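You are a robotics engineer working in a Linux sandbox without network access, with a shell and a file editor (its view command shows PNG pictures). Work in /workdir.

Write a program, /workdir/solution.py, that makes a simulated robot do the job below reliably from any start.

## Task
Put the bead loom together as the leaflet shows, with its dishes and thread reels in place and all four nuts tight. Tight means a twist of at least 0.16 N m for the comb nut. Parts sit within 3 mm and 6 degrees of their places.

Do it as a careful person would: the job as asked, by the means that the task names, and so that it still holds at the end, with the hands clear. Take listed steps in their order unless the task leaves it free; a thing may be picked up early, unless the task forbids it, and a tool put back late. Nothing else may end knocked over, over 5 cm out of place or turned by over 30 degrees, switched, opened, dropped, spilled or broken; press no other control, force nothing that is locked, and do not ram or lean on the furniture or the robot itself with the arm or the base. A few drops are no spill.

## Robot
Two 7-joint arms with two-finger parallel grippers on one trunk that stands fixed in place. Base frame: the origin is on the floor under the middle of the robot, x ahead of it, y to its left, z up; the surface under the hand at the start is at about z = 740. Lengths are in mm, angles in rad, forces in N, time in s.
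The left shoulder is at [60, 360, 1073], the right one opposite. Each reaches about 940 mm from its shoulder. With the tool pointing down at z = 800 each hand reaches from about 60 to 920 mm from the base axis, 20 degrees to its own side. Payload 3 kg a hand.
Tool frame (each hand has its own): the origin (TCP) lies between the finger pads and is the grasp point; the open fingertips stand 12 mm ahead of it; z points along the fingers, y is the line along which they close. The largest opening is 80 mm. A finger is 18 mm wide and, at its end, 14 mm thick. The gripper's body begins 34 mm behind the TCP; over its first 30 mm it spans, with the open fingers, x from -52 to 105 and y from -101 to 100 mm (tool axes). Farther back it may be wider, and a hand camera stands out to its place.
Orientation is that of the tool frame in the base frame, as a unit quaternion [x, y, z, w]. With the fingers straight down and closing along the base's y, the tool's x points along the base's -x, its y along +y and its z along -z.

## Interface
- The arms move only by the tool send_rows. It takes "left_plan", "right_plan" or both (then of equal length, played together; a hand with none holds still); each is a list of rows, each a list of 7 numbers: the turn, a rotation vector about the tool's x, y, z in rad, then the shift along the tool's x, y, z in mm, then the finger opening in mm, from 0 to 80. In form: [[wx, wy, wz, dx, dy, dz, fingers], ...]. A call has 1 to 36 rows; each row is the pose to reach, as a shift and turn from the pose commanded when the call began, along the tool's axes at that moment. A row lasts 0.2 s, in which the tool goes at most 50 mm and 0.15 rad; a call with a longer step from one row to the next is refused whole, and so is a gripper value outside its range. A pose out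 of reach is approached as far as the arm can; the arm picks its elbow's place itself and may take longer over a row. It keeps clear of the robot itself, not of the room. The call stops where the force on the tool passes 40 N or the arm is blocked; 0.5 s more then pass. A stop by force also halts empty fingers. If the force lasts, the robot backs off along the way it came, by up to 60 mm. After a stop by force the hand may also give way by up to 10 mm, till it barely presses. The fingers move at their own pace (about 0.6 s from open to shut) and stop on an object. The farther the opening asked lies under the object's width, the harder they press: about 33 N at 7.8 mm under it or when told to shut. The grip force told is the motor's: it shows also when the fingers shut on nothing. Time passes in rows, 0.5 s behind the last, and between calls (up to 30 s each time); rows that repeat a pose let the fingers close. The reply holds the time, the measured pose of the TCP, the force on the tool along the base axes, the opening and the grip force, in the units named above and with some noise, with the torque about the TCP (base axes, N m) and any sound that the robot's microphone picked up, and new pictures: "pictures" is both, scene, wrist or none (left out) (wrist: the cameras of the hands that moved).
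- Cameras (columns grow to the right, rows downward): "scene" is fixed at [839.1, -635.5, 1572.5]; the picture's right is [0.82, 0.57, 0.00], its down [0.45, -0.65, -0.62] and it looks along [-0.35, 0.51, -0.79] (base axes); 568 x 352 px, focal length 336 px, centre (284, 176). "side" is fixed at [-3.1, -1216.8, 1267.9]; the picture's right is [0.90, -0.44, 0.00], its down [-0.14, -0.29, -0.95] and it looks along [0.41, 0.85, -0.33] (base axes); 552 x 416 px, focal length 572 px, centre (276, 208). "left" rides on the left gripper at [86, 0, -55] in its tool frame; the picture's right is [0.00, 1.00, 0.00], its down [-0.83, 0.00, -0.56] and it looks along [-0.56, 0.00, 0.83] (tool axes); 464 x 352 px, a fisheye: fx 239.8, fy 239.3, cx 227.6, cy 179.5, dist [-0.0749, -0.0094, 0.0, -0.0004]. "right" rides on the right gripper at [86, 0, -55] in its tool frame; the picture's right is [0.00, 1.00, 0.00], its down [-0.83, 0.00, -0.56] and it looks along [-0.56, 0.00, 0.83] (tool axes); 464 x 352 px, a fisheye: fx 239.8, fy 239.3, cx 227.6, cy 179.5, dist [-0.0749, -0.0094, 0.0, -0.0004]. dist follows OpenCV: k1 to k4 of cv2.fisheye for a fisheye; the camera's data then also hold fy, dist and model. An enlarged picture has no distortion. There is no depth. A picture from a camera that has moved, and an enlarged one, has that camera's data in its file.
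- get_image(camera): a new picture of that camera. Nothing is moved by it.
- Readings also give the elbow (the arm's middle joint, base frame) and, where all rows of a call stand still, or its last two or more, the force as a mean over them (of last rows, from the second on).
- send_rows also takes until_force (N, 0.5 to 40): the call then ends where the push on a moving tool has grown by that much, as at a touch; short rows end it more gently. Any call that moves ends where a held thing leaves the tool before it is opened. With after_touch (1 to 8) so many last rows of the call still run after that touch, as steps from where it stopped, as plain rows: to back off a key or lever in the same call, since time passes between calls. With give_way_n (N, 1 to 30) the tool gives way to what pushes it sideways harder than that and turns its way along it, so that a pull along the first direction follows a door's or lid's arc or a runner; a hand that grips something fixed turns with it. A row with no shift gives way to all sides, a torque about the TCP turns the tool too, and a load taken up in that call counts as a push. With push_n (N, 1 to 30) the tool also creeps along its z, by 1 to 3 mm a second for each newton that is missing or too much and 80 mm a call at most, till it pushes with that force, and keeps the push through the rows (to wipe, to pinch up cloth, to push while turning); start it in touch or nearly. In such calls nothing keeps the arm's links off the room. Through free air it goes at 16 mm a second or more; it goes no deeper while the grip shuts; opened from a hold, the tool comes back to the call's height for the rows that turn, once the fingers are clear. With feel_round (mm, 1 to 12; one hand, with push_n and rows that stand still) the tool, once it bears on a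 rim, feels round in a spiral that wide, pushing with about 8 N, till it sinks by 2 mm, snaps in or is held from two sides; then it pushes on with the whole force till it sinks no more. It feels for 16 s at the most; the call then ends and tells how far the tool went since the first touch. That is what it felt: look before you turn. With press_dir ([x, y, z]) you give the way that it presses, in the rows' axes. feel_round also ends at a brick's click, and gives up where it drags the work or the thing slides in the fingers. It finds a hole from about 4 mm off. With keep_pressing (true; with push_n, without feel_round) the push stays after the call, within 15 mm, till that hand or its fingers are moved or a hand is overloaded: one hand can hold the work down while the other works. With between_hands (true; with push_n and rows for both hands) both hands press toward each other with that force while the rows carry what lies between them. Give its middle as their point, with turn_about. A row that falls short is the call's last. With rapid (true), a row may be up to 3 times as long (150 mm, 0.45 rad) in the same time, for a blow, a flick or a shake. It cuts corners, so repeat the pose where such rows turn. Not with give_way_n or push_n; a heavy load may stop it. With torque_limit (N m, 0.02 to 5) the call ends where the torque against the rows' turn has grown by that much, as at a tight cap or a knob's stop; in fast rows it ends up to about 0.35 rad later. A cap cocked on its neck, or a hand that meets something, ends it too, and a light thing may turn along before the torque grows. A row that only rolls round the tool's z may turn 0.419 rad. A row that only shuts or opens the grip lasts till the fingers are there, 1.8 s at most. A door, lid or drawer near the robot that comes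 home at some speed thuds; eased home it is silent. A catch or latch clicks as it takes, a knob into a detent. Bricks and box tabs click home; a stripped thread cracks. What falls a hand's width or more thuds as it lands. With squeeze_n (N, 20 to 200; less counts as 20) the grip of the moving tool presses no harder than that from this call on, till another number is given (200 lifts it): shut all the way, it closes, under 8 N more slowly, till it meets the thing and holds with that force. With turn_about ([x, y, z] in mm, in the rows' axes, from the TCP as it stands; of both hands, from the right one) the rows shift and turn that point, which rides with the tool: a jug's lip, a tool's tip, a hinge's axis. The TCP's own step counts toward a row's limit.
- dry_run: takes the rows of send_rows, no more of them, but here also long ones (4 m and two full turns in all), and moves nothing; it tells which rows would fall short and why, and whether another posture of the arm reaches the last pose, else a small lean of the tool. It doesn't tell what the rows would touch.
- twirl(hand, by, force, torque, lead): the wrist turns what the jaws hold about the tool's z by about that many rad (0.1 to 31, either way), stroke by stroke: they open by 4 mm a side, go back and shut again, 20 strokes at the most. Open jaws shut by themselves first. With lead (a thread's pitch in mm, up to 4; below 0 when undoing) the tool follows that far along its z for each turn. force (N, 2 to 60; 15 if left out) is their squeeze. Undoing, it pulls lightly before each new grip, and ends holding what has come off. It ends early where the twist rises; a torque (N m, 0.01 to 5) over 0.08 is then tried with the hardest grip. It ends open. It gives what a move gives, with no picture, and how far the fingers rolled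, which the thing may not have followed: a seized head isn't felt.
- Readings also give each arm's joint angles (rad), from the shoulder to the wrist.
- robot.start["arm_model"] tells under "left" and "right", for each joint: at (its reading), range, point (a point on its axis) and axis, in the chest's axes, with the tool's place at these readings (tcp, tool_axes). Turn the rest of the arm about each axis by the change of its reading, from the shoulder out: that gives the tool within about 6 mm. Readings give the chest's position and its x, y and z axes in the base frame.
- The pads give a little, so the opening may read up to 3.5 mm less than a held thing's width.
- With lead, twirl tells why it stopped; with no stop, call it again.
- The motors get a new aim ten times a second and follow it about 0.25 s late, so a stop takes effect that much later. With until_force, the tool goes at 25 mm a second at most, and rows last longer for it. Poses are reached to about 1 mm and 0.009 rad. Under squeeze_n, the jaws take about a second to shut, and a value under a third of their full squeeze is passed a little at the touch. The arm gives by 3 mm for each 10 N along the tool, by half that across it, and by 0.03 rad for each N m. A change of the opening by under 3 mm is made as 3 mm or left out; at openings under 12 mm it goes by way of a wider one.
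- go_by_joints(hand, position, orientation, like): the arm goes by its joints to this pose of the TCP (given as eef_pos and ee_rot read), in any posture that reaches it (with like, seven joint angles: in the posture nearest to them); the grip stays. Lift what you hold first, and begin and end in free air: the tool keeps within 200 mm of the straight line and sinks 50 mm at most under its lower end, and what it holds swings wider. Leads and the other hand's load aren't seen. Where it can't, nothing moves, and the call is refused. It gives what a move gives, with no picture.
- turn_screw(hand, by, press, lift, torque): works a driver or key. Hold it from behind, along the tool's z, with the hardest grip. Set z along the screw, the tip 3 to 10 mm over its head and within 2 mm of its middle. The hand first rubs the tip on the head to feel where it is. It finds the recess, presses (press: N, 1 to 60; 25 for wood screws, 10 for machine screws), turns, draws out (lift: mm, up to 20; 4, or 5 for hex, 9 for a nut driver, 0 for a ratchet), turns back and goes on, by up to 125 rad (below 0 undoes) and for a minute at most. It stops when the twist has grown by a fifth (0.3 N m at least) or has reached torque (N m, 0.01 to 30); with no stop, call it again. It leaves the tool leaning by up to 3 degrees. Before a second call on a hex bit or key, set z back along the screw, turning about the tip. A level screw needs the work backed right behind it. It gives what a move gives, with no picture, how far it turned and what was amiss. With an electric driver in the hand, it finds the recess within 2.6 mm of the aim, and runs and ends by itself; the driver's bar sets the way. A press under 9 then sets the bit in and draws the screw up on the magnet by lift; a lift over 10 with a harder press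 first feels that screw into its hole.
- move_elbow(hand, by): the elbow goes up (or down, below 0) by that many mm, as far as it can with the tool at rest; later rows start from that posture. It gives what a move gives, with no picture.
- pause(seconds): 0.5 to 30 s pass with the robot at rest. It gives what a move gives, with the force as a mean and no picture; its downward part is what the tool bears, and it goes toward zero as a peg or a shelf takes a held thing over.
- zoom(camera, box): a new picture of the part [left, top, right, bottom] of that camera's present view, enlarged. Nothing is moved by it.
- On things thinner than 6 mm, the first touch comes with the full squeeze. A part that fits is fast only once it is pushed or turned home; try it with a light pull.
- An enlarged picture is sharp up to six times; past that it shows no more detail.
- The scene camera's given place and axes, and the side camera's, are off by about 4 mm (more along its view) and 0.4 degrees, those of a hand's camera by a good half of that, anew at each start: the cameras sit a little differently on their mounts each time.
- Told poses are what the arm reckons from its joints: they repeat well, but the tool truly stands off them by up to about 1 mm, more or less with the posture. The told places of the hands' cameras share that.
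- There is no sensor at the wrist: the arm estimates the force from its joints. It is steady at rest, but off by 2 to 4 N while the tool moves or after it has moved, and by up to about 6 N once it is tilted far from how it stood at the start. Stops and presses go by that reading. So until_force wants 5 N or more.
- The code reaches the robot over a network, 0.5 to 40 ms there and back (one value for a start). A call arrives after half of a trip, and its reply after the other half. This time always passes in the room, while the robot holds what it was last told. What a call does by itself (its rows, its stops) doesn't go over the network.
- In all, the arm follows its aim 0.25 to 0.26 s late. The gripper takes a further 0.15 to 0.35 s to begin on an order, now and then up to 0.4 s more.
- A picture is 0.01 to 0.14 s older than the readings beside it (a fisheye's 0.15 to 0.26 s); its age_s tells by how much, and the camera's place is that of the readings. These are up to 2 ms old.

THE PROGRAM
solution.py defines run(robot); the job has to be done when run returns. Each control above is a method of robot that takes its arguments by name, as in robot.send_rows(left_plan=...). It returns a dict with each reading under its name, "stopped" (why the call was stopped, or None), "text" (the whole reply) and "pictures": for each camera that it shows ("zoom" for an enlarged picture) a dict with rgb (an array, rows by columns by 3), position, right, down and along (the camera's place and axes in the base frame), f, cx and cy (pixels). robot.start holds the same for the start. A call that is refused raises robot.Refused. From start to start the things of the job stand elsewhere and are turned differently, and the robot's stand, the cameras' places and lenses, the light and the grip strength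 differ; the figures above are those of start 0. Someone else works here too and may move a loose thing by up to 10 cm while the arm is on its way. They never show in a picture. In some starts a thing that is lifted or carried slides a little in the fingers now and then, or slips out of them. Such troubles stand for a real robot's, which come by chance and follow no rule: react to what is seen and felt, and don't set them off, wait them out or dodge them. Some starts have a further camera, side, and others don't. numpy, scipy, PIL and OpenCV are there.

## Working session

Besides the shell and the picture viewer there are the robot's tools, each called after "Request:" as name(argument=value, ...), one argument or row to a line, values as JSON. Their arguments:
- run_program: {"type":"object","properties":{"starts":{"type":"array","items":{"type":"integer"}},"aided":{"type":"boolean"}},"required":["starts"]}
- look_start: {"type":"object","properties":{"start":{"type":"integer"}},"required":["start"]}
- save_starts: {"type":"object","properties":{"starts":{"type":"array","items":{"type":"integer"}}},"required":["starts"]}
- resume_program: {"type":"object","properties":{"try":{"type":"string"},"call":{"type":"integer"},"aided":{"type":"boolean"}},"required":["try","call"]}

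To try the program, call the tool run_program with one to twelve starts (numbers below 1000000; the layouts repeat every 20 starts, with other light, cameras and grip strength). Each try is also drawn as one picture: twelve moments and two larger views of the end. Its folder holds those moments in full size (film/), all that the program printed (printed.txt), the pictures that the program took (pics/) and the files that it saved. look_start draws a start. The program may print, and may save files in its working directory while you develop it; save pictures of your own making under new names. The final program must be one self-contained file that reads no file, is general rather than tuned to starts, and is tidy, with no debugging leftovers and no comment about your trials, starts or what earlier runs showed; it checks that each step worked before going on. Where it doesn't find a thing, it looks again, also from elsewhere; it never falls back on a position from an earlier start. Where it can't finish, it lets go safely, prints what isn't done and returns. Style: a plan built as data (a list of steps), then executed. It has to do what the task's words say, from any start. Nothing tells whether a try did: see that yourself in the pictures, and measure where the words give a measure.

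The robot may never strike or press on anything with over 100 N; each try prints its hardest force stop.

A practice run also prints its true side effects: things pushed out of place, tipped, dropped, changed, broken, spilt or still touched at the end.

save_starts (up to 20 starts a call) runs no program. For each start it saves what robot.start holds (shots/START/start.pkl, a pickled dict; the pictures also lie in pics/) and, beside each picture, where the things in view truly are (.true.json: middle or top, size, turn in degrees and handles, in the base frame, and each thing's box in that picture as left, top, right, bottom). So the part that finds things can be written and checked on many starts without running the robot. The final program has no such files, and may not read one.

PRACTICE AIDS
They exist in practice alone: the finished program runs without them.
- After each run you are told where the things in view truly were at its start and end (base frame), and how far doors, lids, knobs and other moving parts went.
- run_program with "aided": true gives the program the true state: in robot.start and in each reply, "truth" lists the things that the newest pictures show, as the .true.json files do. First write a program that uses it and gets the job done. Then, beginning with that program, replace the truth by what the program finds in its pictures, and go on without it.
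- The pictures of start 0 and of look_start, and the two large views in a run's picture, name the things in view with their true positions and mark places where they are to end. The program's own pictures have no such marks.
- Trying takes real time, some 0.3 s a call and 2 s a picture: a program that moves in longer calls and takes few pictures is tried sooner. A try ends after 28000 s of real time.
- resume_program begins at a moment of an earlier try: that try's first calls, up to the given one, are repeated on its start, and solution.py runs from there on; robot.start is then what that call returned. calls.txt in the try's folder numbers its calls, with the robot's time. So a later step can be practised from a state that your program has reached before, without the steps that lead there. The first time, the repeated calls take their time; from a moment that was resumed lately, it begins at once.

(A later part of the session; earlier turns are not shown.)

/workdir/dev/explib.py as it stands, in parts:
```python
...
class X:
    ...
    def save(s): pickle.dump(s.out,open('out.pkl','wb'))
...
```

Request:
run_program(
  starts=[150,151,152,153,154,155,156,157,158,159],
)

```text
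start 150: the program ran to its end; ended at 1666 s after 805 calls; force stops 0; side effects: none; picture: runs/028_start150/film.png
truly, at the start (base frame, mm): loom cheek middle [530.0, 203.0, 808.0], turned -90.0 degrees; loom cheek middle [530.0, 303.0, 808.0], turned -90.0 degrees; loom cheek middle [530.0, -232.0, 808.0], turned 90.0 degrees; loom cheek middle [530.0, -332.0, 808.0], turned 90.0 degrees; warp roller middle [375.0, 240.0, 772.0], turned 90.0 degrees; warp comb middle [375.0, 180.0, 768.0], turned -90.0 degrees; bead dish middle [413.0, 320.0, 763.0], turned 84.0 degrees; thread reel middle [373.0, 90.0, 768.0], turned -95.0 degrees; warp roller middle [375.0, -270.0, 772.0], turned 90.0 degrees; warp comb middle [375.0, -210.0, 768.0], turned -90.0 degrees; bead dish middle [463.0, -338.0, 763.0], turned 128.0 degrees; thread reel middle [468.0, 316.0, 768.0], turned 119.0 degrees; comb nut middle [274.0, 179.0, 747.0], turned -96.0 degrees; comb nut middle [471.0, 212.0, 759.0], turned -68.0 degrees; comb nut middle [584.0, -295.0, 751.0], turned 179.0 degrees; comb nut middle [327.0, -415.0, 747.0], turned 75.0 degrees
truly, at the end (base frame, mm): loom cheek middle [537.0, 113.0, 812.0], turned -90.0 degrees; loom cheek middle [453.0, 113.0, 812.0], turned -91.0 degrees; loom cheek middle [537.0, -142.0, 812.0], turned 89.0 degrees; loom cheek middle [453.0, -142.0, 812.0], turned 89.0 degrees; warp roller middle [495.0, 127.0, 812.0], turned 91.0 degrees; warp comb middle [495.0, 97.0, 851.0], turned -89.0 degrees; bead dish middle [474.0, 19.0, 780.0], turned -21.0 degrees; thread reel middle [534.0, 19.0, 792.0], turned -169.0 degrees; warp roller middle [494.0, -157.0, 812.0], turned -91.0 degrees; warp comb middle [495.0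, -127.0, 851.0], turned -90.0 degrees; bead dish middle [473.0, -49.0, 780.0], turned 143.0 degrees; thread reel middle [533.0, -48.0, 792.0], turned 90.0 degrees; comb nut middle [453.0, 97.0, 861.0], turned 81.0 degrees; comb nut middle [537.0, 98.0, 861.0], turned -111.0 degrees; comb nut middle [453.0, -126.0, 861.0], turned -71.0 degrees; comb nut middle [537.0, -127.0, 861.0], turned 44.0 degrees
near left cheek: the loom cheek did not go in
near left nut on its stud: the right arm did not get where it should: stopped in row 14 (right hand): the held thing left the tool; the commanded pose is now the measured one
The loom is put together.

start 151: the program ran to its end; ended at 1873 s after 1018 calls; force stops 0; side effects: none; picture: runs/028_start151/film.png
truly, at the start (base frame, mm): loom cheek middle [630.0, 153.0, 808.0], turned -90.0 degrees; loom cheek middle [630.0, 253.0, 808.0], turned -90.0 degrees; loom cheek middle [630.0, -282.0, 808.0], turned 90.0 degrees; loom cheek middle [630.0, -382.0, 808.0], turned 90.0 degrees; warp roller middle [475.0, 190.0, 772.0], turned 90.0 degrees; warp comb middle [475.0, 130.0, 768.0], turned -90.0 degrees; bead dish middle [683.0, 193.0, 760.0], turned -15.0 degrees; thread reel middle [372.0, -132.0, 753.0], turned 94.0 degrees; warp roller middle [475.0, -320.0, 772.0], turned 90.0 degrees; warp comb middle [475.0, -260.0, 768.0], turned -90.0 degrees; bead dish middle [369.0, -2.0, 751.0], turned 88.0 degrees; thread reel middle [389.0, 342.0, 756.0], turned -166.0 degrees; comb nut middle [645.0, 330.0, 747.0], turned -144.0 degrees; comb nut middle [579.0, 220.0, 759.0], turned 112.0 degrees; comb nut middle [579.0, -268.0, 759.0], turned 52.0 degrees; comb nut middle [381.0, -177.0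, 751.0], turned 85.0 degrees
truly, at the end (base frame, mm): loom cheek middle [637.0, 63.0, 812.0], turned -90.0 degrees; loom cheek middle [553.0, 63.0, 812.0], turned -91.0 degrees; loom cheek middle [637.0, -192.0, 812.0], turned 89.0 degrees; loom cheek middle [553.0, -192.0, 812.0], turned 89.0 degrees; warp roller middle [595.0, 77.0, 812.0], turned -89.0 degrees; warp comb middle [595.0, 47.0, 851.0], turned -89.0 degrees; bead dish middle [572.0, -98.0, 780.0], turned -118.0 degrees; thread reel middle [633.0, -30.0, 792.0], turned 76.0 degrees; warp roller middle [595.0, -206.0, 812.0], turned 90.0 degrees; warp comb middle [595.0, -177.0, 851.0], turned -90.0 degrees; bead dish middle [572.0, -30.0, 780.0], turned -31.0 degrees; thread reel middle [633.0, -99.0, 792.0], turned 147.0 degrees; comb nut middle [553.0, 47.0, 861.0], turned -99.0 degrees; comb nut middle [637.0, 48.0, 861.0], turned 22.0 degrees; comb nut middle [637.0, -177.0, 861.0], turned 112.0 degrees; comb nut middle [553.0, -177.0, 861.0], turned -155.0 degrees
right dish: the bead dish has to be looked for
yellow reel on the left pin: the yellow reel has to be looked for
The loom is put together.

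start 152: the program ran to its end; ended at 1700 s after 877 calls; force stops 0; side effects: none; picture: runs/028_start152/film.png
truly, at the start (base frame, mm): loom cheek middle [680.0, 252.0, 808.0], turned -90.0 degrees; loom cheek middle [680.0, 352.0, 808.0], turned -90.0 degrees; loom cheek middle [680.0, -182.0, 808.0], turned 90.0 degrees; loom cheek middle [680.0, -282.0, 808.0], turned 90.0 degrees; warp roller middle [525.0, 290.0, 772.0], turned 90.0 degrees; warp comb middle [525.0, 230.0, 768.0], turned -90.0 degrees; bead dish middle [483.0, -24.0, 763.0], turned 105.0 degrees; thread reel middle [429.0, 112.0, 756.0], turned -60.0 degrees; warp roller middle [525.0, -220.0, 772.0], turned 90.0 degrees; warp comb middle [525.0, -160.0, 768.0], turned -90.0 degrees; bead dish middle [545.0, 158.0, 763.0], turned 93.0 degrees; thread reel middle [645.0, 432.0, 753.0], turned 179.0 degrees; comb nut middle [737.0, 205.0, 747.0], turned 53.0 degrees; comb nut middle [425.0, 374.0, 747.0], turned -21.0 degrees; comb nut middle [460.0, -89.0, 759.0], turned 32.0 degrees; comb nut middle [721.0, -217.0, 759.0], turned -120.0 degrees
truly, at the end (base frame, mm): loom cheek middle [687.0, 163.0, 812.0], turned -90.0 degrees; loom cheek middle [603.0, 162.0, 812.0], turned -90.0 degrees; loom cheek middle [686.0, -92.0, 812.0], turned 90.0 degrees; loom cheek middle [603.0, -93.0, 812.0], turned 89.0 degrees; warp roller middle [645.0, 177.0, 812.0], turned 91.0 degrees; warp comb middle [645.0, 147.0, 851.0], turned -89.0 degrees; bead dish middle [623.0, 0.0, 780.0], turned 134.0 degrees; thread reel middle [683.0, 68.0, 792.0], turned -15.0 degrees; warp roller middle [645.0, -107.0, 812.0], turned 90.0 degrees; warp comb middle [645.0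, -77.0, 851.0], turned -89.0 degrees; bead dish middle [623.0, 69.0, 780.0], turned 48.0 degrees; thread reel middle [684.0, 1.0, 792.0], turned 14.0 degrees; comb nut middle [687.0, 147.0, 861.0], turned -6.0 degrees; comb nut middle [603.0, -77.0, 861.0], turned -152.0 degrees; comb nut middle [603.0, 147.0, 861.0], turned 53.0 degrees; comb nut middle [687.0, -77.0, 861.0], turned 5.0 degrees
green reel on the right pin: the green reel has to be looked for
nuts out of the loom's way: the comb nut has to be looked for
The loom is put together.

start 153: the program ran to its end; ended at 1711 s after 856 calls; force stops 0; side effects: none; picture: runs/028_start153/film.png
truly, at the start (base frame, mm): loom cheek middle [530.0, 253.0, 808.0], turned -90.0 degrees; loom cheek middle [530.0, 353.0, 808.0], turned -90.0 degrees; loom cheek middle [530.0, -182.0, 808.0], turned 90.0 degrees; loom cheek middle [530.0, -282.0, 808.0], turned 90.0 degrees; warp roller middle [375.0, 290.0, 772.0], turned 90.0 degrees; warp comb middle [375.0, 230.0, 768.0], turned -90.0 degrees; bead dish middle [272.0, 125.0, 751.0], turned 115.0 degrees; thread reel middle [330.0, -384.0, 756.0], turned 123.0 degrees; warp roller middle [375.0, -220.0, 772.0], turned 90.0 degrees; warp comb middle [375.0, -160.0, 768.0], turned -90.0 degrees; bead dish middle [272.0, -9.0, 751.0], turned -69.0 degrees; thread reel middle [444.0, 396.0, 768.0], turned -157.0 degrees; comb nut middle [429.0, 452.0, 747.0], turned 167.0 degrees; comb nut middle [260.0, 272.0, 747.0], turned 49.0 degrees; comb nut middle [259.0, -203.0, 747.0], turned -55.0 degrees; comb nut middle [265.0, -301.0, 747.0], turned 78.0 degrees
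truly, at the end (base frame, mm): loom cheek middle [537.0, 163.0, 812.0], turned -90.0 degrees; loom cheek middle [453.0, 162.0, 812.0], turned -91.0 degrees; loom cheek middle [537.0, -92.0, 812.0], turned 90.0 degrees; loom cheek middle [453.0, -93.0, 812.0], turned 89.0 degrees; warp roller middle [495.0, 177.0, 812.0], turned 91.0 degrees; warp comb middle [495.0, 147.0, 851.0], turned -90.0 degrees; bead dish middle [474.0, 69.0, 780.0], turned -6.0 degrees; thread reel middle [533.0, 68.0, 792.0], turned 168.0 degrees; warp roller middle [496.0, -107.0, 812.0], turned -90.0 degrees; warp comb middle [495.0, -77.0, 851.0], turned -90.0 degrees; bead dish middle [474.0, 0.0, 780.0], turned 50.0 degrees; thread reel middle [533.0, 1.0, 792.0], turned 81.0 degrees; comb nut middle [453.0, 147.0, 861.0], turned 153.0 degrees; comb nut middle [537.0, 147.0, 861.0], turned -39.0 degrees; comb nut middle [537.0, -77.0, 861.0], turned 6.0 degrees; comb nut middle [453.0, -77.0, 861.0], turned 153.0 degrees
green reel on the right pin: the left arm did not get where it should: stopped in row 5 (left hand): the held thing left the tool; the commanded pose is now the measured one
green reel on the right pin: the green reel has to be looked for
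right comb: the left arm did not get where it should: stopped in row 5 (left hand): the held thing left the tool; the commanded pose is now the measured one
The loom is put together.

start 154: the program ran to its end; ended at 1598 s after 761 calls; force stops 0; side effects: none; picture: runs/028_start154/film.png
truly, at the start (base frame, mm): loom cheek middle [630.0, 153.0, 808.0], turned -90.0 degrees; loom cheek middle [630.0, 253.0, 808.0], turned -90.0 degrees; loom cheek middle [630.0, -282.0, 808.0], turned 90.0 degrees; loom cheek middle [630.0, -382.0, 808.0], turned 90.0 degrees; warp roller middle [475.0, 190.0, 772.0], turned 90.0 degrees; warp comb middle [475.0, 130.0, 768.0], turned -90.0 degrees; bead dish middle [439.0, 292.0, 763.0], turned 64.0 degrees; thread reel middle [362.0, -36.0, 756.0], turned -163.0 degrees; warp roller middle [475.0, -320.0, 772.0], turned 90.0 degrees; warp comb middle [475.0, -260.0, 768.0], turned -90.0 degrees; bead dish middle [448.0, -138.0, 763.0], turned 88.0 degrees; thread reel middle [447.0, -218.0, 768.0], turned -171.0 degrees; comb nut middle [365.0, 293.0, 747.0], turned -110.0 degrees; comb nut middle [381.0, 126.0, 747.0], turned 156.0 degrees; comb nut middle [436.0, -414.0, 759.0], turned 75.0 degrees; comb nut middle [365.0, -218.0, 747.0], turned -4.0 degrees
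truly, at the end (base frame, mm): loom cheek middle [637.0, 63.0, 812.0], turned -90.0 degrees; loom cheek middle [553.0, 62.0, 812.0], turned -91.0 degrees; loom cheek middle [637.0, -192.0, 812.0], turned 89.0 degrees; loom cheek middle [553.0, -192.0, 812.0], turned 89.0 degrees; warp roller middle [595.0, 77.0, 812.0], turned -90.0 degrees; warp comb middle [595.0, 47.0, 851.0], turned -89.0 degrees; bead dish middle [574.0, -99.0, 780.0], turned -37.0 degrees; thread reel middle [633.0, -30.0, 792.0], turned 66.0 degrees; warp roller middle [595.0, -206.0, 812.0], turned 90.0 degrees; warp comb middle [595.0, -177.0, 851.0], turned -89.0 degrees; bead dish middle [573.0, -31.0, 780.0], turned 113.0 degrees; thread reel middle [634.0, -98.0, 792.0], turned 142.0 degrees; comb nut middle [553.0, 47.0, 861.0], turned 98.0 degrees; comb nut middle [553.0, -177.0, 861.0], turned -41.0 degrees; comb nut middle [637.0, -177.0, 861.0], turned 59.0 degrees; comb nut middle [637.0, 47.0, 861.0], turned 85.0 degrees
The loom is put together.

start 155: the program ran to its end; ended at 1696 s after 852 calls; force stops 0; side effects: none; picture: runs/028_start155/film.png
truly, at the start (base frame, mm): loom cheek middle [580.0, 203.0, 808.0], turned -90.0 degrees; loom cheek middle [580.0, 303.0, 808.0], turned -90.0 degrees; loom cheek middle [580.0, -232.0, 808.0], turned 90.0 degrees; loom cheek middle [580.0, -332.0, 808.0], turned 90.0 degrees; warp roller middle [425.0, 240.0, 772.0], turned 90.0 degrees; warp comb middle [425.0, 180.0, 768.0], turned -90.0 degrees; bead dish middle [349.0, 122.0, 763.0], turned -74.0 degrees; thread reel middle [419.0, -404.0, 756.0], turned 77.0 degrees; warp roller middle [425.0, -270.0, 772.0], turned 90.0 degrees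; warp comb middle [425.0, -210.0, 768.0], turned -90.0 degrees; bead dish middle [635.0, -260.0, 759.0], turned 86.0 degrees; thread reel middle [327.0, -68.0, 756.0], turned 10.0 degrees; comb nut middle [542.0, 295.0, 759.0], turned 59.0 degrees; comb nut middle [546.0, 224.0, 759.0], turned -152.0 degrees; comb nut middle [575.0, -431.0, 747.0], turned 69.0 degrees; comb nut middle [334.0, -374.0, 751.0], turned -89.0 degrees
truly, at the end (base frame, mm): loom cheek middle [586.0, 113.0, 812.0], turned -90.0 degrees; loom cheek middle [503.0, 112.0, 812.0], turned -90.0 degrees; loom cheek middle [587.0, -142.0, 812.0], turned 89.0 degrees; loom cheek middle [503.0, -143.0, 812.0], turned 89.0 degrees; warp roller middle [545.0, 127.0, 812.0], turned 91.0 degrees; warp comb middle [545.0, 97.0, 851.0], turned -89.0 degrees; bead dish middle [523.0, 20.0, 780.0], turned -110.0 degrees; thread reel middle [583.0, 20.0, 792.0], turned 108.0 degrees; warp roller middle [545.0, -157.0, 812.0], turned 90.0 degrees; warp comb middle [545.0, -127.0, 851.0], turned -90.0 degrees; bead dish middle [523.0, -49.0, 780.0], turned 145.0 degrees; thread reel middle [583.0, -49.0, 792.0], turned 84.0 degrees; comb nut middle [503.0, 97.0, 861.0], turned -9.0 degrees; comb nut middle [586.0, 97.0, 861.0], turned -49.0 degrees; comb nut middle [587.0, -127.0, 861.0], turned 84.0 degrees; comb nut middle [503.0, -127.0, 861.0], turned 6.0 degrees
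left dish: the right arm did not get where it should: stopped in row 5 (right hand): the held thing left the tool; the commanded pose is now the measured one
nuts out of the loom's way: the comb nut has to be looked for
near right nut on its stud: the left hand does not get over the comb nut
The loom is put together.

start 156: the program ran to its end; ended at 1609 s after 768 calls; force stops 0; side effects: none; picture: runs/028_start156/film.png
truly, at the start (base frame, mm): loom cheek middle [680.0, 303.0, 808.0], turned -90.0 degrees; loom cheek middle [680.0, 403.0, 808.0], turned -90.0 degrees; loom cheek middle [680.0, -132.0, 808.0], turned 90.0 degrees; loom cheek middle [680.0, -232.0, 808.0], turned 90.0 degrees; warp roller middle [525.0, 340.0, 772.0], turned 90.0 degrees; warp comb middle [525.0, 280.0, 768.0], turned -90.0 degrees; bead dish middle [430.0, -150.0, 758.0], turned 179.0 degrees; thread reel middle [634.0, -234.0, 768.0], turned 80.0 degrees; warp roller middle [525.0, -170.0, 772.0], turned 90.0 degrees; warp comb middle [525.0, -110.0, 768.0], turned -90.0 degrees; bead dish middle [453.0, -7.0, 763.0], turned 162.0 degrees; thread reel middle [453.0, 225.0, 768.0], turned -13.0 degrees; comb nut middle [453.0, 108.0, 759.0], turned -80.0 degrees; comb nut middle [434.0, 292.0, 750.0], turned -110.0 degrees; comb nut middle [749.0, -208.0, 747.0], turned 57.0 degrees; comb nut middle [433.0, -309.0, 747.0], turned -132.0 degrees
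truly, at the end (base frame, mm): loom cheek middle [687.0, 213.0, 812.0], turned -90.0 degrees; loom cheek middle [603.0, 212.0, 812.0], turned -90.0 degrees; loom cheek middle [687.0, -42.0, 812.0], turned 89.0 degrees; loom cheek middle [603.0, -42.0, 812.0], turned 89.0 degrees; warp roller middle [645.0, 227.0, 812.0], turned 90.0 degrees; warp comb middle [645.0, 197.0, 851.0], turned -89.0 degrees; bead dish middle [624.0, 51.0, 780.0], turned -61.0 degrees; thread reel middle [683.0, 119.0, 792.0], turned 95.0 degrees; warp roller middle [645.0, -57.0, 812.0], turned 90.0 degrees; warp comb middle [645.0, -27.0, 851.0], turned -90.0 degrees; bead dish middle [623.0, 119.0, 780.0], turned -165.0 degrees; thread reel middle [683.0, 51.0, 792.0], turned 16.0 degrees; comb nut middle [687.0, 197.0, 861.0], turned -49.0 degrees; comb nut middle [603.0, -27.0, 861.0], turned 113.0 degrees; comb nut middle [687.0, -27.0, 861.0], turned 119.0 degrees; comb nut middle [603.0, 197.0, 861.0], turned -119.0 degrees
The loom is put together.

start 157: the program ran to its end; ended at 1668 s after 820 calls; force stops 0; side effects: none; picture: runs/028_start157/film.png
truly, at the start (base frame, mm): loom cheek middle [630.0, 302.0, 808.0], turned -90.0 degrees; loom cheek middle [630.0, 402.0, 808.0], turned -90.0 degrees; loom cheek middle [630.0, -132.0, 808.0], turned 90.0 degrees; loom cheek middle [630.0, -232.0, 808.0], turned 90.0 degrees; warp roller middle [475.0, 340.0, 772.0], turned 90.0 degrees; warp comb middle [475.0, 280.0, 768.0], turned -90.0 degrees; bead dish middle [369.0, -177.0, 751.0], turned -155.0 degrees; thread reel middle [690.0, 182.0, 756.0], turned -97.0 degrees; warp roller middle [475.0, -170.0, 772.0], turned 90.0 degrees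; warp comb middle [475.0, -110.0, 768.0], turned -90.0 degrees; bead dish middle [373.0, -47.0, 757.0], turned -6.0 degrees; thread reel middle [429.0, 485.0, 756.0], turned 44.0 degrees; comb nut middle [564.0, 299.0, 759.0], turned 13.0 degrees; comb nut middle [382.0, 480.0, 747.0], turned -106.0 degrees; comb nut middle [475.0, -300.0, 747.0], turned -36.0 degrees; comb nut middle [689.0, -224.0, 747.0], turned -17.0 degrees
truly, at the end (base frame, mm): loom cheek middle [637.0, 213.0, 812.0], turned -90.0 degrees; loom cheek middle [554.0, 212.0, 812.0], turned -90.0 degrees; loom cheek middle [637.0, -43.0, 812.0], turned 90.0 degrees; loom cheek middle [553.0, -43.0, 812.0], turned 89.0 degrees; warp roller middle [595.0, 227.0, 812.0], turned -90.0 degrees; warp comb middle [596.0, 197.0, 851.0], turned -89.0 degrees; bead dish middle [573.0, 51.0, 780.0], turned -36.0 degrees; thread reel middle [634.0, 119.0, 792.0], turned -128.0 degrees; warp roller middle [595.0, -57.0, 812.0], turned 90.0 degrees; warp comb middle [595.0, -27.0, 851.0], turned -89.0 degrees; bead dish middle [574.0, 119.0, 780.0], turned 115.0 degrees; thread reel middle [633.0, 51.0, 792.0], turned 74.0 degrees; comb nut middle [637.0, 197.0, 861.0], turned -15.0 degrees; comb nut middle [553.0, 197.0, 861.0], turned -118.0 degrees; comb nut middle [553.0, -27.0, 861.0], turned -65.0 degrees; comb nut middle [637.0, -27.0, 861.0], turned 45.0 degrees
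near left cheek: the loom cheek did not go in
The loom is put together.

start 158: the program ran to its end; ended at 1669 s after 812 calls; force stops 0; side effects: none; picture: runs/028_start158/film.png
truly, at the start (base frame, mm): loom cheek middle [530.0, 153.0, 808.0], turned -90.0 degrees; loom cheek middle [530.0, 253.0, 808.0], turned -90.0 degrees; loom cheek middle [530.0, -282.0, 808.0], turned 90.0 degrees; loom cheek middle [530.0, -382.0, 808.0], turned 90.0 degrees; warp roller middle [375.0, 190.0, 772.0], turned 90.0 degrees; warp comb middle [375.0, 130.0, 768.0], turned -90.0 degrees; bead dish middle [363.0, -138.0, 763.0], turned -173.0 degrees; thread reel middle [488.0, -297.0, 768.0], turned 114.0 degrees; warp roller middle [375.0, -320.0, 772.0], turned 90.0 degrees; warp comb middle [375.0, -260.0, 768.0], turned -90.0 degrees; bead dish middle [382.0, 49.0, 763.0], turned 55.0 degrees; thread reel middle [329.0, 339.0, 753.0], turned -170.0 degrees; comb nut middle [514.0, 333.0, 747.0], turned 139.0 degrees; comb nut middle [470.0, 260.0, 759.0], turned -50.0 degrees; comb nut middle [488.0, -359.0, 759.0], turned 60.0 degrees; comb nut middle [281.0, -225.0, 747.0], turned 60.0 degrees
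truly, at the end (base frame, mm): loom cheek middle [537.0, 63.0, 812.0], turned -90.0 degrees; loom cheek middle [453.0, 62.0, 812.0], turned -91.0 degrees; loom cheek middle [536.0, -192.0, 812.0], turned 90.0 degrees; loom cheek middle [453.0, -192.0, 812.0], turned 89.0 degrees; warp roller middle [495.0, 77.0, 812.0], turned 90.0 degrees; warp comb middle [494.0, 47.0, 851.0], turned 90.0 degrees; bead dish middle [473.0, -99.0, 780.0], turned 171.0 degrees; thread reel middle [532.0, -32.0, 792.0], turned -36.0 degrees; warp roller middle [495.0, -207.0, 812.0], turned 90.0 degrees; warp comb middle [495.0, -177.0, 851.0], turned -90.0 degrees; bead dish middle [473.0, -31.0, 780.0], turned -20.0 degrees; thread reel middle [532.0, -99.0, 792.0], turned -104.0 degrees; comb nut middle [453.0, 47.0, 861.0], turned -176.0 degrees; comb nut middle [537.0, 47.0, 861.0], turned -63.0 degrees; comb nut middle [537.0, -177.0, 861.0], turned 108.0 degrees; comb nut middle [453.0, -177.0, 861.0], turned 123.0 degrees
green reel on the right pin: the green reel has to be looked for
The loom is put together.

start 159: the program ran to its end; ended at 1611 s after 784 calls; force stops 0; side effects: none; picture: runs/028_start159/film.png
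truly, at the start (base frame, mm): loom cheek middle [580.0, 252.0, 808.0], turned -90.0 degrees; loom cheek middle [580.0, 352.0, 808.0], turned -90.0 degrees; loom cheek middle [580.0, -182.0, 808.0], turned 90.0 degrees; loom cheek middle [580.0, -282.0, 808.0], turned 90.0 degrees; warp roller middle [425.0, 290.0, 772.0], turned 90.0 degrees; warp comb middle [425.0, 230.0, 768.0], turned -90.0 degrees; bead dish middle [531.0, 282.0, 763.0], turned -33.0 degrees; thread reel middle [351.0, -262.0, 768.0], turned -156.0 degrees; warp roller middle [425.0, -220.0, 772.0], turned 90.0 degrees; warp comb middle [425.0, -160.0, 768.0], turned -90.0 degrees; bead dish middle [529.0, -258.0, 763.0], turned -148.0 degrees; thread reel middle [355.0, 72.0, 768.0], turned -113.0 degrees; comb nut middle [322.0, 275.0, 747.0], turned -4.0 degrees; comb nut middle [309.0, 210.0, 747.0], turned 23.0 degrees; comb nut middle [422.0, -319.0, 759.0], turned 44.0 degrees; comb nut middle [679.0, -254.0, 747.0], turned -143.0 degrees
truly, at the end (base frame, mm): loom cheek middle [587.0, 163.0, 812.0], turned -90.0 degrees; loom cheek middle [503.0, 162.0, 812.0], turned -91.0 degrees; loom cheek middle [587.0, -92.0, 812.0], turned 90.0 degrees; loom cheek middle [503.0, -93.0, 812.0], turned 89.0 degrees; warp roller middle [545.0, 177.0, 812.0], turned -90.0 degrees; warp comb middle [545.0, 147.0, 851.0], turned -90.0 degrees; bead dish middle [523.0, 69.0, 780.0], turned 102.0 degrees; thread reel middle [583.0, 69.0, 792.0], turned -78.0 degrees; warp roller middle [544.0, -107.0, 812.0], turned 90.0 degrees; warp comb middle [545.0, -78.0, 851.0], turned 90.0 degrees; bead dish middle [522.0, 1.0, 780.0], turned 166.0 degrees; thread reel middle [582.0, 1.0, 792.0],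 turned 173.0 degrees; comb nut middle [503.0, 147.0, 861.0], turned -94.0 degrees; comb nut middle [587.0, 147.0, 861.0], turned -67.0 degrees; comb nut middle [503.0, -77.0, 861.0], turned 59.0 degrees; comb nut middle [587.0, -77.0, 861.0], turned -143.0 degrees
right dish: the bead dish has to be looked for
The loom is put together.
```

View /workdir/runs/028_start158/film.png

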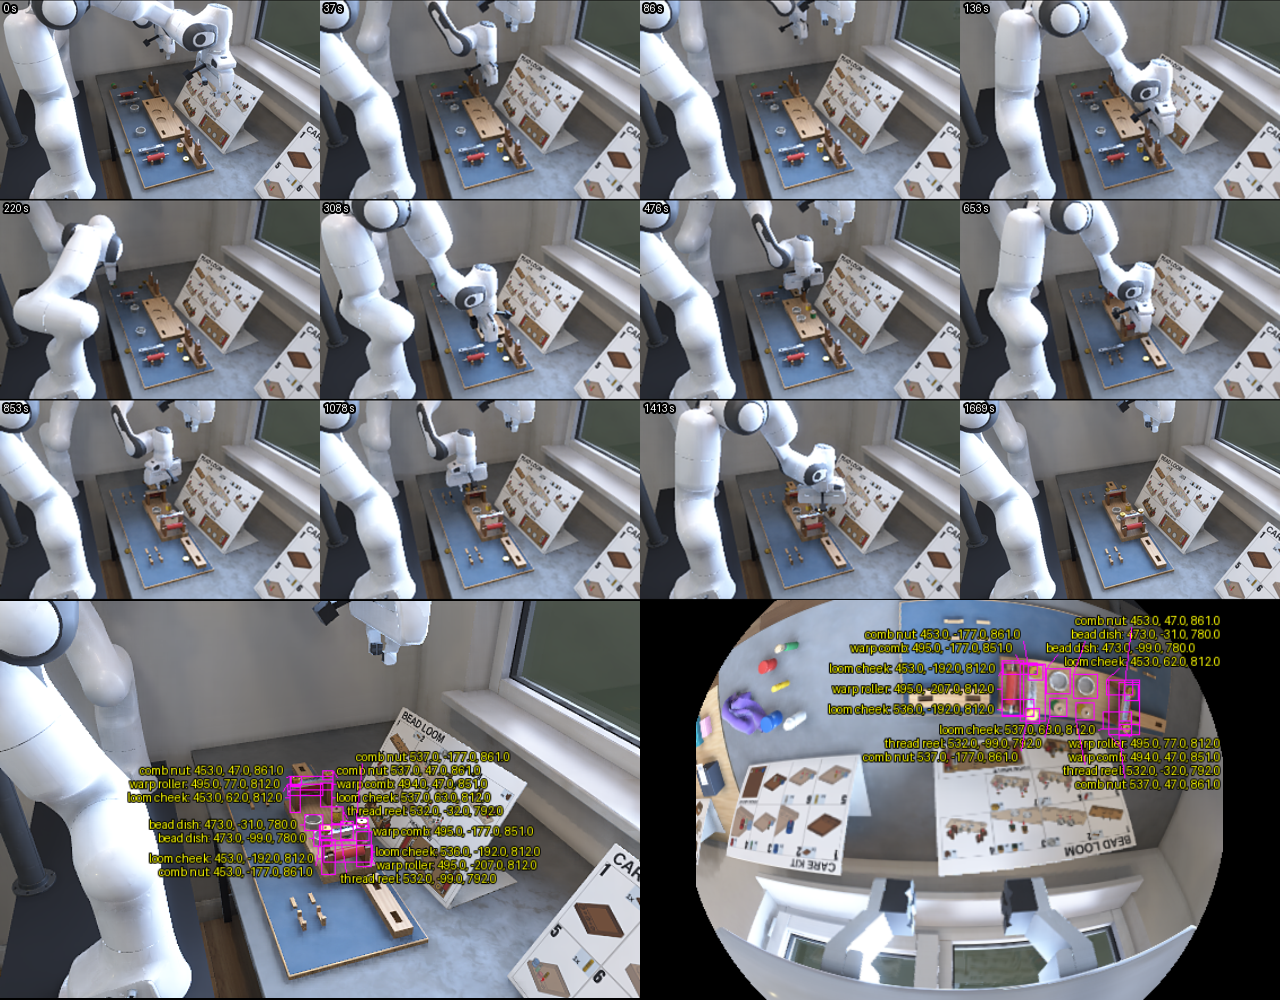

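```bash
cd /workdir; ls runs/028_start158 runs/028_start158/film; ls runs/028_start158/pics | head -20; ls runs/028_start158/pics | wc -l; grep -n -i "comb" solution.py | head -80
```

```text
runs/028_start158:
calls.txt
film
film.png
pics
printed.txt
solution.py

runs/028_start158/film:
00_0s.png
01_37s.png
02_86s.png
03_136s.png
04_220s.png
05_308s.png
06_476s.png
07_653s.png
08_853s.png
09_1078s.png
10_1413s.png
11_1669s.png
000_left.json
000_left.png
000_right.json
000_right.png
000_scene.json
000_scene.png
000_side.json
000_side.png
008_zoom.json
008_zoom.png
012_zoom.json
012_zoom.png
017_zoom.json
017_zoom.png
022_zoom.json
022_zoom.png
027_zoom.json
027_zoom.png
029_zoom.json
029_zoom.png
262
175:# The turned parts and the comb have their origin at their middle.
182:COMB_BAR = Shape([box((-54, 54), (-7.85, 7.85), (-6, 6))])
183:COMB = Shape([COMB_BAR.corners, box((-22, 22), (-3, 3), (6, 11.5))],
206:RACK_X, RACK_YS, CRADLE_X, ROLLER_Y, COMB_Y = 35, (215, 315), -120, 255, 195
262:    """All combinations of the ranges' values, as rows."""
347:WARP_COMB = Kind("warp comb", COMB, SPINS[::12], EVERY_FACE, [Z, X, -X, Y, -Y, -Z],
348:                 [Grips(COMB, 16, [0 * X, 20 * X, 40 * X], (7, 10)),
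349:                  Grips(COMB, 17.5, [2.75 * Z], (7, 10), Z, either_way=True, cost=0.3),
350:                  Grips(COMB, 12, [38 * X], (7, 10), Z, either_way=True, cost=0.6)], 22)
351:COMB_NUT = Kind("comb nut", NUT, SPINS, leanings(np.pi), [Z, X, -X, -Z],
651:    """How clearly the views show the turns of a comb's coil; below zero they show a plain face in its place."""
655:        seen = view.inside(view.project(points)) & ~view.blocked(points, [(COMB_BAR, frame), *others])
663:    """The pose, turned over if the part is a comb and its coil shows on the other side."""
664:    if kind is WARP_COMB and coil_ripple(frame @ OVER, views, others) > coil_ripple(frame, views, others) + 2:
1948:STUDS_Y, COMB_Z = MORTISE_Y - STUD_Y, BOARD_TOP + CHEEK_TOP + 6
1949:NUT_Z, NUT_RISE = COMB_Z + 13, 5  # a nut when it is tight, and how much higher its thread takes
1954:          *[(WARP_COMB, pose((CRADLE_X, COMB_Y * s, 25))) for s in SIDES]]
1962:    Step("nuts out of the loom's way", free_nuts, COMB_NUT),
1965:    *[Step(f"{end} comb", fit_part, WARP_COMB, pose((0, STUDS_Y * s, COMB_Z))) for end, s in ENDS],
1967:        Step(f"{corner} nut on its stud", fit_part, COMB_NUT, pose((x, STUDS_Y * s, NUT_Z + NUT_RISE))),
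1968:        Step(f"{corner} nut tight", tighten, COMB_NUT, pose((x, STUDS_Y * s, NUT_Z)), attempts=6))],
```

```bash
cd /workdir; grep -n -i "twirl" runs/028_start158/calls.txt | head -20 | cut -c1-400; echo; sed -n '/^def tighten/,/^def /p' solution.py; echo; for d in runs/027_* runs/028_*; do echo "== $d $(md5sum < $d/solution.py | cut -c1-8)"; cut -c1-170 $d/printed.txt; done
```

```text
619:619 852.6 s twirl
624:624 918.0 s twirl
630:630 956.5 s twirl
632:632 965.6 s twirl
674:674 1077.9 s twirl
676:676 1140.4 s twirl
679:679 1176.0 s twirl
685:685 1188.9 s twirl
732:732 1308.8 s twirl
738:738 1375.4 s twirl
740:740 1413.1 s twirl
746:746 1426.0 s twirl
790:790 1542.2 s twirl
796:796 1608.3 s twirl
801:801 1648.0 s twirl
805:805 1659.0 s twirl

def tighten(room, step):
    """Turn the nut that stands on the step's stud down until it is tight."""
    nut = next((part for part in room.parts if part.kind is step.kind
                and norm(part.frame[:3, 3] - apply(room.board, step.seat[:3, 3])) < NUT_RISE + 3), None)
    if nut is None:
        fit_part(room, replace(step, seat=shifted(step.seat, Z * NUT_RISE)))
        return False
    relief, grip, width = room.relief(without=nut), pose(15 * Z, DOWN), step.kind.grips[0].width
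    choices = [(arm, choose_goal(arm, relief, partial(seat_options, room, step.kind, step.seat), grip, width))
               for arm in sorted(room.arms, key=lambda arm: arm.parked)]
    arm = next((arm for arm, choice in choices if choice
                and travel(room, arm, shifted(choice[0], Z * 35), room.relief(), width + PLAYS[0])), None)
    if arm is None:
        raise Setback("no hand gets to the nut")
    measure_board(room, arm, step.seat)
    place = apply(room.board @ step.seat, grip[:3, 3])
    if arm.feel(pose(place, arm.aim[:3, :3]), 9, 5):
        raise Setback("the fingers met something on their way to the nut")
    if not any(twirl(arm, place, 25, TIGHT) for _ in range(5)):
        raise Setback("the nut does not get tight")
    twirl(arm, place - Z, 1, FIRM)
    arm.move(shifted(arm.aim, Z * HOVER), 10)
    confirm(room, arm, nut, step.seat)
    nut.frame, nut.seated = room.board @ step.seat, True
    return True


def clear_hands(room, step):

== runs/027_start140 b2f44453
The loom is put together.
== runs/027_start141 b2f44453
The loom is put together.
== runs/027_start142 b2f44453
right dish: the left arm did not get where it should: stopped in row 6 (left hand): the held thing left the tool; the commanded pose is now the measured one
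The loom is put together.
== runs/027_start143 b2f44453
yellow reel on the left pin: the yellow reel has to be looked for
near right nut on its stud: the comb nut has to be looked for
The loom is put together.
== runs/027_start144 b2f44453
far left cheek: the loom cheek did not go in
near right nut on its stud: the comb nut has to be looked for
The loom is put together.
== runs/027_start145 b2f44453
nuts out of the loom's way: the comb nut has to be looked for
The loom is put together.
== runs/027_start146 b2f44453
near left cheek: the loom cheek did not go in
The loom is put together.
== runs/027_start147 b2f44453
far right nut on its stud: the right hand does not get over the comb nut
The loom is put together.
== runs/027_start148 b2f44453
The loom is put together.
== runs/027_start149 b2f44453
near right nut on its stud: the comb nut did not go in
The loom is put together.
== runs/028_start150 b2f44453
near left cheek: the loom cheek did not go in
near left nut on its stud: the right arm did not get where it should: stopped in row 14 (right hand): the held thing left the tool; the commanded pose is now the measured
The loom is put together.
== runs/028_start151 b2f44453
right dish: the bead dish has to be looked for
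yellow reel on the left pin: the yellow reel has to be looked for
The loom is put together.
== runs/028_start152 b2f44453
green reel on the right pin: the green reel has to be looked for
nuts out of the loom's way: the comb nut has to be looked for
The loom is put together.
== runs/028_start153 b2f44453
green reel on the right pin: the left arm did not get where it should: stopped in row 5 (left hand): the held thing left the tool; the commanded pose is now the measured 
green reel on the right pin: the green reel has to be looked for
right comb: the left arm did not get where it should: stopped in row 5 (left hand): the held thing left the tool; the commanded pose is now the measured one
The loom is put together.
== runs/028_start154 b2f44453
The loom is put together.
== runs/028_start155 b2f44453
left dish: the right arm did not get where it should: stopped in row 5 (right hand): the held thing left the tool; the commanded pose is now the measured one
nuts out of the loom's way: the comb nut has to be looked for
near right nut on its stud: the left hand does not get over the comb nut
The loom is put together.
== runs/028_start156 b2f44453
The loom is put together.
== runs/028_start157 b2f44453
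near left cheek: the loom cheek did not go in
The loom is put together.
== runs/028_start158 b2f44453
green reel on the right pin: the green reel has to be looked for
The loom is put together.
== runs/028_start159 b2f44453
right dish: the bead dish has to be looked for
The loom is put together.
```

```bash
cd /workdir; python - <<'E'
from PIL import Image
import glob
ims=[]
for s in (150,153,155,159):
    fs=sorted(glob.glob(f'runs/028_start{s}/pics/*_zoom.png'), key=lambda f:int(f.split('/')[-1].split('_')[0]))
    ims+= [Image.open(f).convert('RGB') for f in fs[-2:]]
W=400
m=Image.new('RGB',(4*W,2*W))
for i,im in enumerate(ims):
    im.thumbnail((W,W)); m.paste(im,((i//2)*W,(i%2)*W))
m.save('v/final_ends.png')
E
```

```text
(no output)
```

View /workdir/v/final_ends.png

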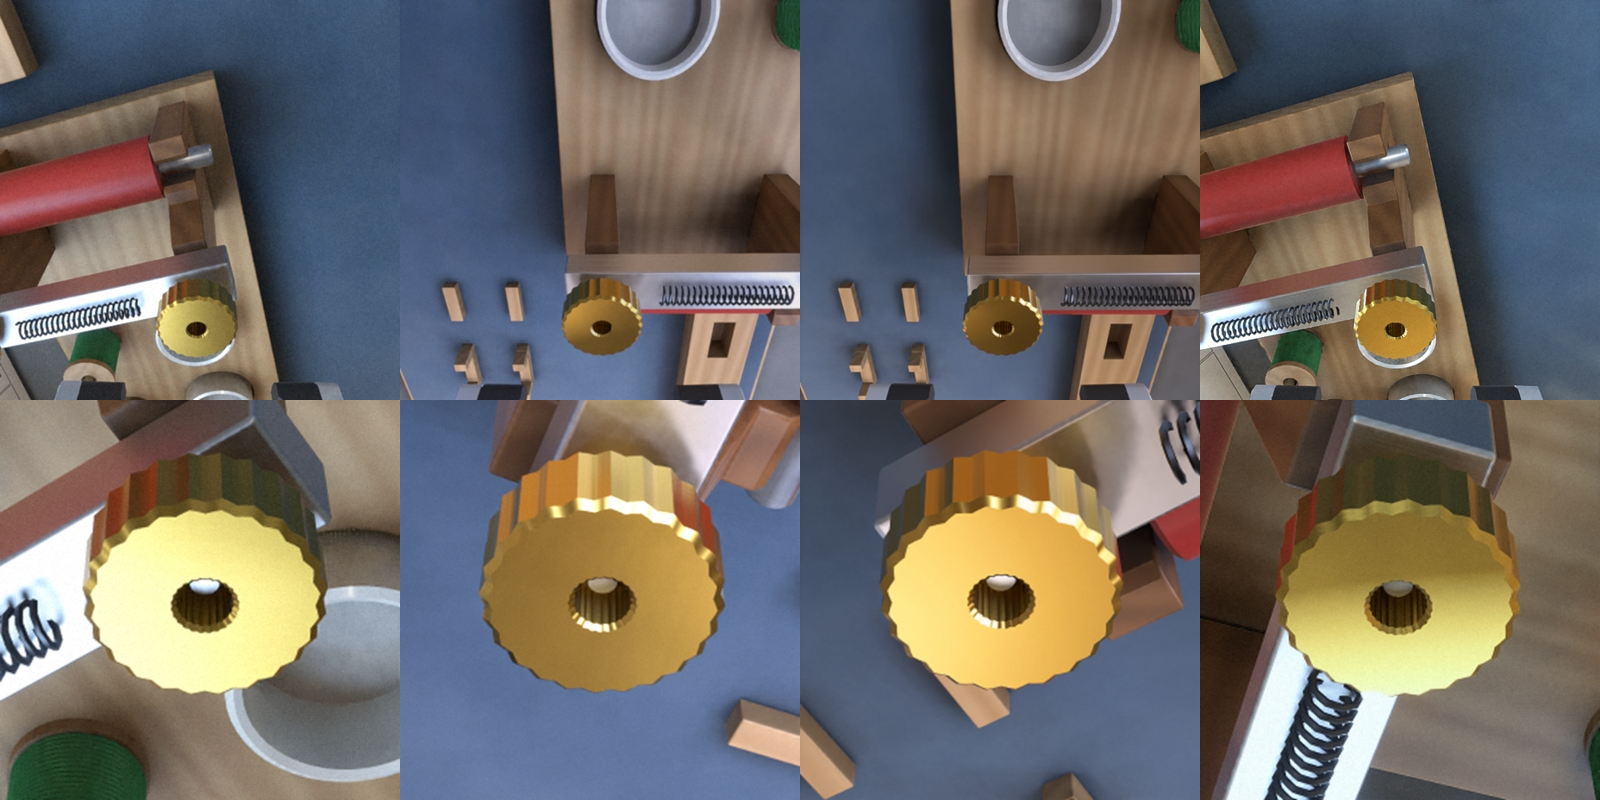

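```bash
cd /workdir; grep -n "TIGHT\b\|FIRM\b" solution.py | head; sed -n '/^def twirl/,/^def /p' solution.py; md5sum solution.py
```

```text
1558:TIGHT, FIRM = 0.18, 0.26  # N m: the twist that a nut has to show, and the most that it is given after that
1907:    if not any(twirl(arm, place, 25, TIGHT) for _ in range(5)):
1909:    twirl(arm, place - Z, 1, FIRM)
def twirl(arm, place, by, torque):
    """Centre the hand on `place` and turn the nut there down its stud.  Returns whether the twist rose to `torque`."""
    goal = pose(place, turn(Z * arm.heading(arm.tool)[1]) @ DOWN)
    arm.move(goal)
    arm.trim(goal)
    reply = arm.read(arm.robot.twirl(hand=arm.name, by=by, force=20, torque=torque, lead=PITCH))
    arm.aim, arm.grip = arm.tool, arm.opening
    return "rose to the torque" in (reply["stopped"] or "")


# ----------------------------------------------------------------- the steps
# A step's action makes one attempt and returns whether the step is done.

def find_loom(room, step):
b2f4445343dcf54b7628fb1daa26ac1f  solution.py
```

```bash
cd /workdir; for d in runs/*; do n=$(basename $d); case $n in *start1[0-3][0-9]) l=$(tail -1 $d/printed.txt | cut -c1-150); [ "$l" != "The loom is put together." ] && echo "$n: $l";; esac; done; ls -d runs/026*; tail -3 runs/026*/printed.txt | cut -c1-200; ls -d runs/*start1[0-3][0-9] | wc -l; echo; cat runs/027_*/printed.txt runs/028_*/printed.txt | grep -c "left the tool"; cat runs/027_*/printed.txt runs/028_*/printed.txt | grep -c "did not go in"; cat runs/027_*/printed.txt runs/028_*/printed.txt | grep -c "looked for"
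```

```text
017_start100: 0 setbacks;  1600.6 #765 v123 The loom is put together.
017_start101: 0 setbacks;  1683.5 #849 v137 The loom is put together.
017_start102: 1 setbacks;  1615.8 #766 v124 The loom is put together.
017_start103: 2 setbacks;  1647.0 #830 v131 The loom is put together.
017_start104: 2 setbacks;  1685.3 #794 v130 The loom is put together.
017_start105: 1 setbacks;  1669.0 #800 v127 The loom is put together.
017_start106: 0 setbacks;  1611.5 #795 v133 The loom is put together.
017_start107: 0 setbacks;  1589.8 #745 v122 The loom is put together.
017_start108: 1 setbacks;  1614.5 #782 v126 The loom is put together.
017_start109: 3 setbacks;  1864.4 #935 v152 The loom is put together.
018_start110: 1 setbacks;  1696.1 #793 v130 The loom is put together.
018_start111: 2 setbacks;  1730.1 #866 v141 The loom is put together.
018_start112: 4 setbacks;  2162.3 #1263 v223 The loom is put together.
018_start113: 0 setbacks;  1607.9 #760 v122 The loom is put together.
018_start114: 0 setbacks;   554.3 #493 v105 Not done: find the loose parts; left dish; right dish; yellow reel on the left pin; green re
018_start115: 3 setbacks;  1696.1 #840 v131 The loom is put together.
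018_start116: 2 setbacks;  1639.4 #846 v136 The loom is put together.
018_start117: 4 setbacks;  1677.1 #842 v133 The loom is put together.
018_start118: 2 setbacks;  1705.2 #832 v128 The loom is put together.
018_start119: 0 setbacks;  1654.8 #784 v123 The loom is put together.
025_start131: Not done: find the board; find the loose parts; left dish; right dish; yellow reel on the left pin; green reel on the right pin; nuts out of the loom'
runs/026_start121
runs/026_start131
42

5
5
12tail: option used in invalid context -- 3
```

```bash
cd /workdir; for d in runs/026_*; do echo "== $d"; tail -n 3 $d/printed.txt | cut -c1-200; tail -n 1 $d/calls.txt; done; ls -d runs/*start1[0-3][0-9] | tr '\n' ' '
```

```text
== runs/026_start121
mount 3 (array([ 0.31, -3.85,  0.47]), array([694.79,  35.48, 740.  ]))
mount 4 (array([ 0.51, -3.7 ,  0.39]), array([694.81,  35.35, 740.  ]))
The loom is put together.
87 99.3 s go_by_joints
== runs/026_start131
mount 3 (array([ 1.48, -0.52, -1.95]), array([595.29, -64.66, 740.  ]))
mount 4 (array([ 1.12, -0.47, -1.81]), array([595.27, -64.56, 740.  ]))
The loom is put together.
86 98.5 s go_by_joints
runs/017_start100 runs/017_start101 runs/017_start102 runs/017_start103 runs/017_start104 runs/017_start105 runs/017_start106 runs/017_start107 runs/017_start108 runs/017_start109 runs/018_start110 runs/018_start111 runs/018_start112 runs/018_start113 runs/018_start114 runs/018_start115 runs/018_start116 runs/018_start117 runs/018_start118 runs/018_start119 runs/024_start120 runs/024_start121 runs/024_start122 runs/024_start123 runs/024_start124 runs/024_start125 runs/024_start126 runs/024_start127 runs/024_start128 runs/024_start129 runs/025_start130 runs/025_start131 runs/025_start132 runs/025_start133 runs/025_start134 runs/025_start135 runs/025_start136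 runs/025_start137 runs/025_start138 runs/025_start139 runs/026_start121 runs/026_start131 
```

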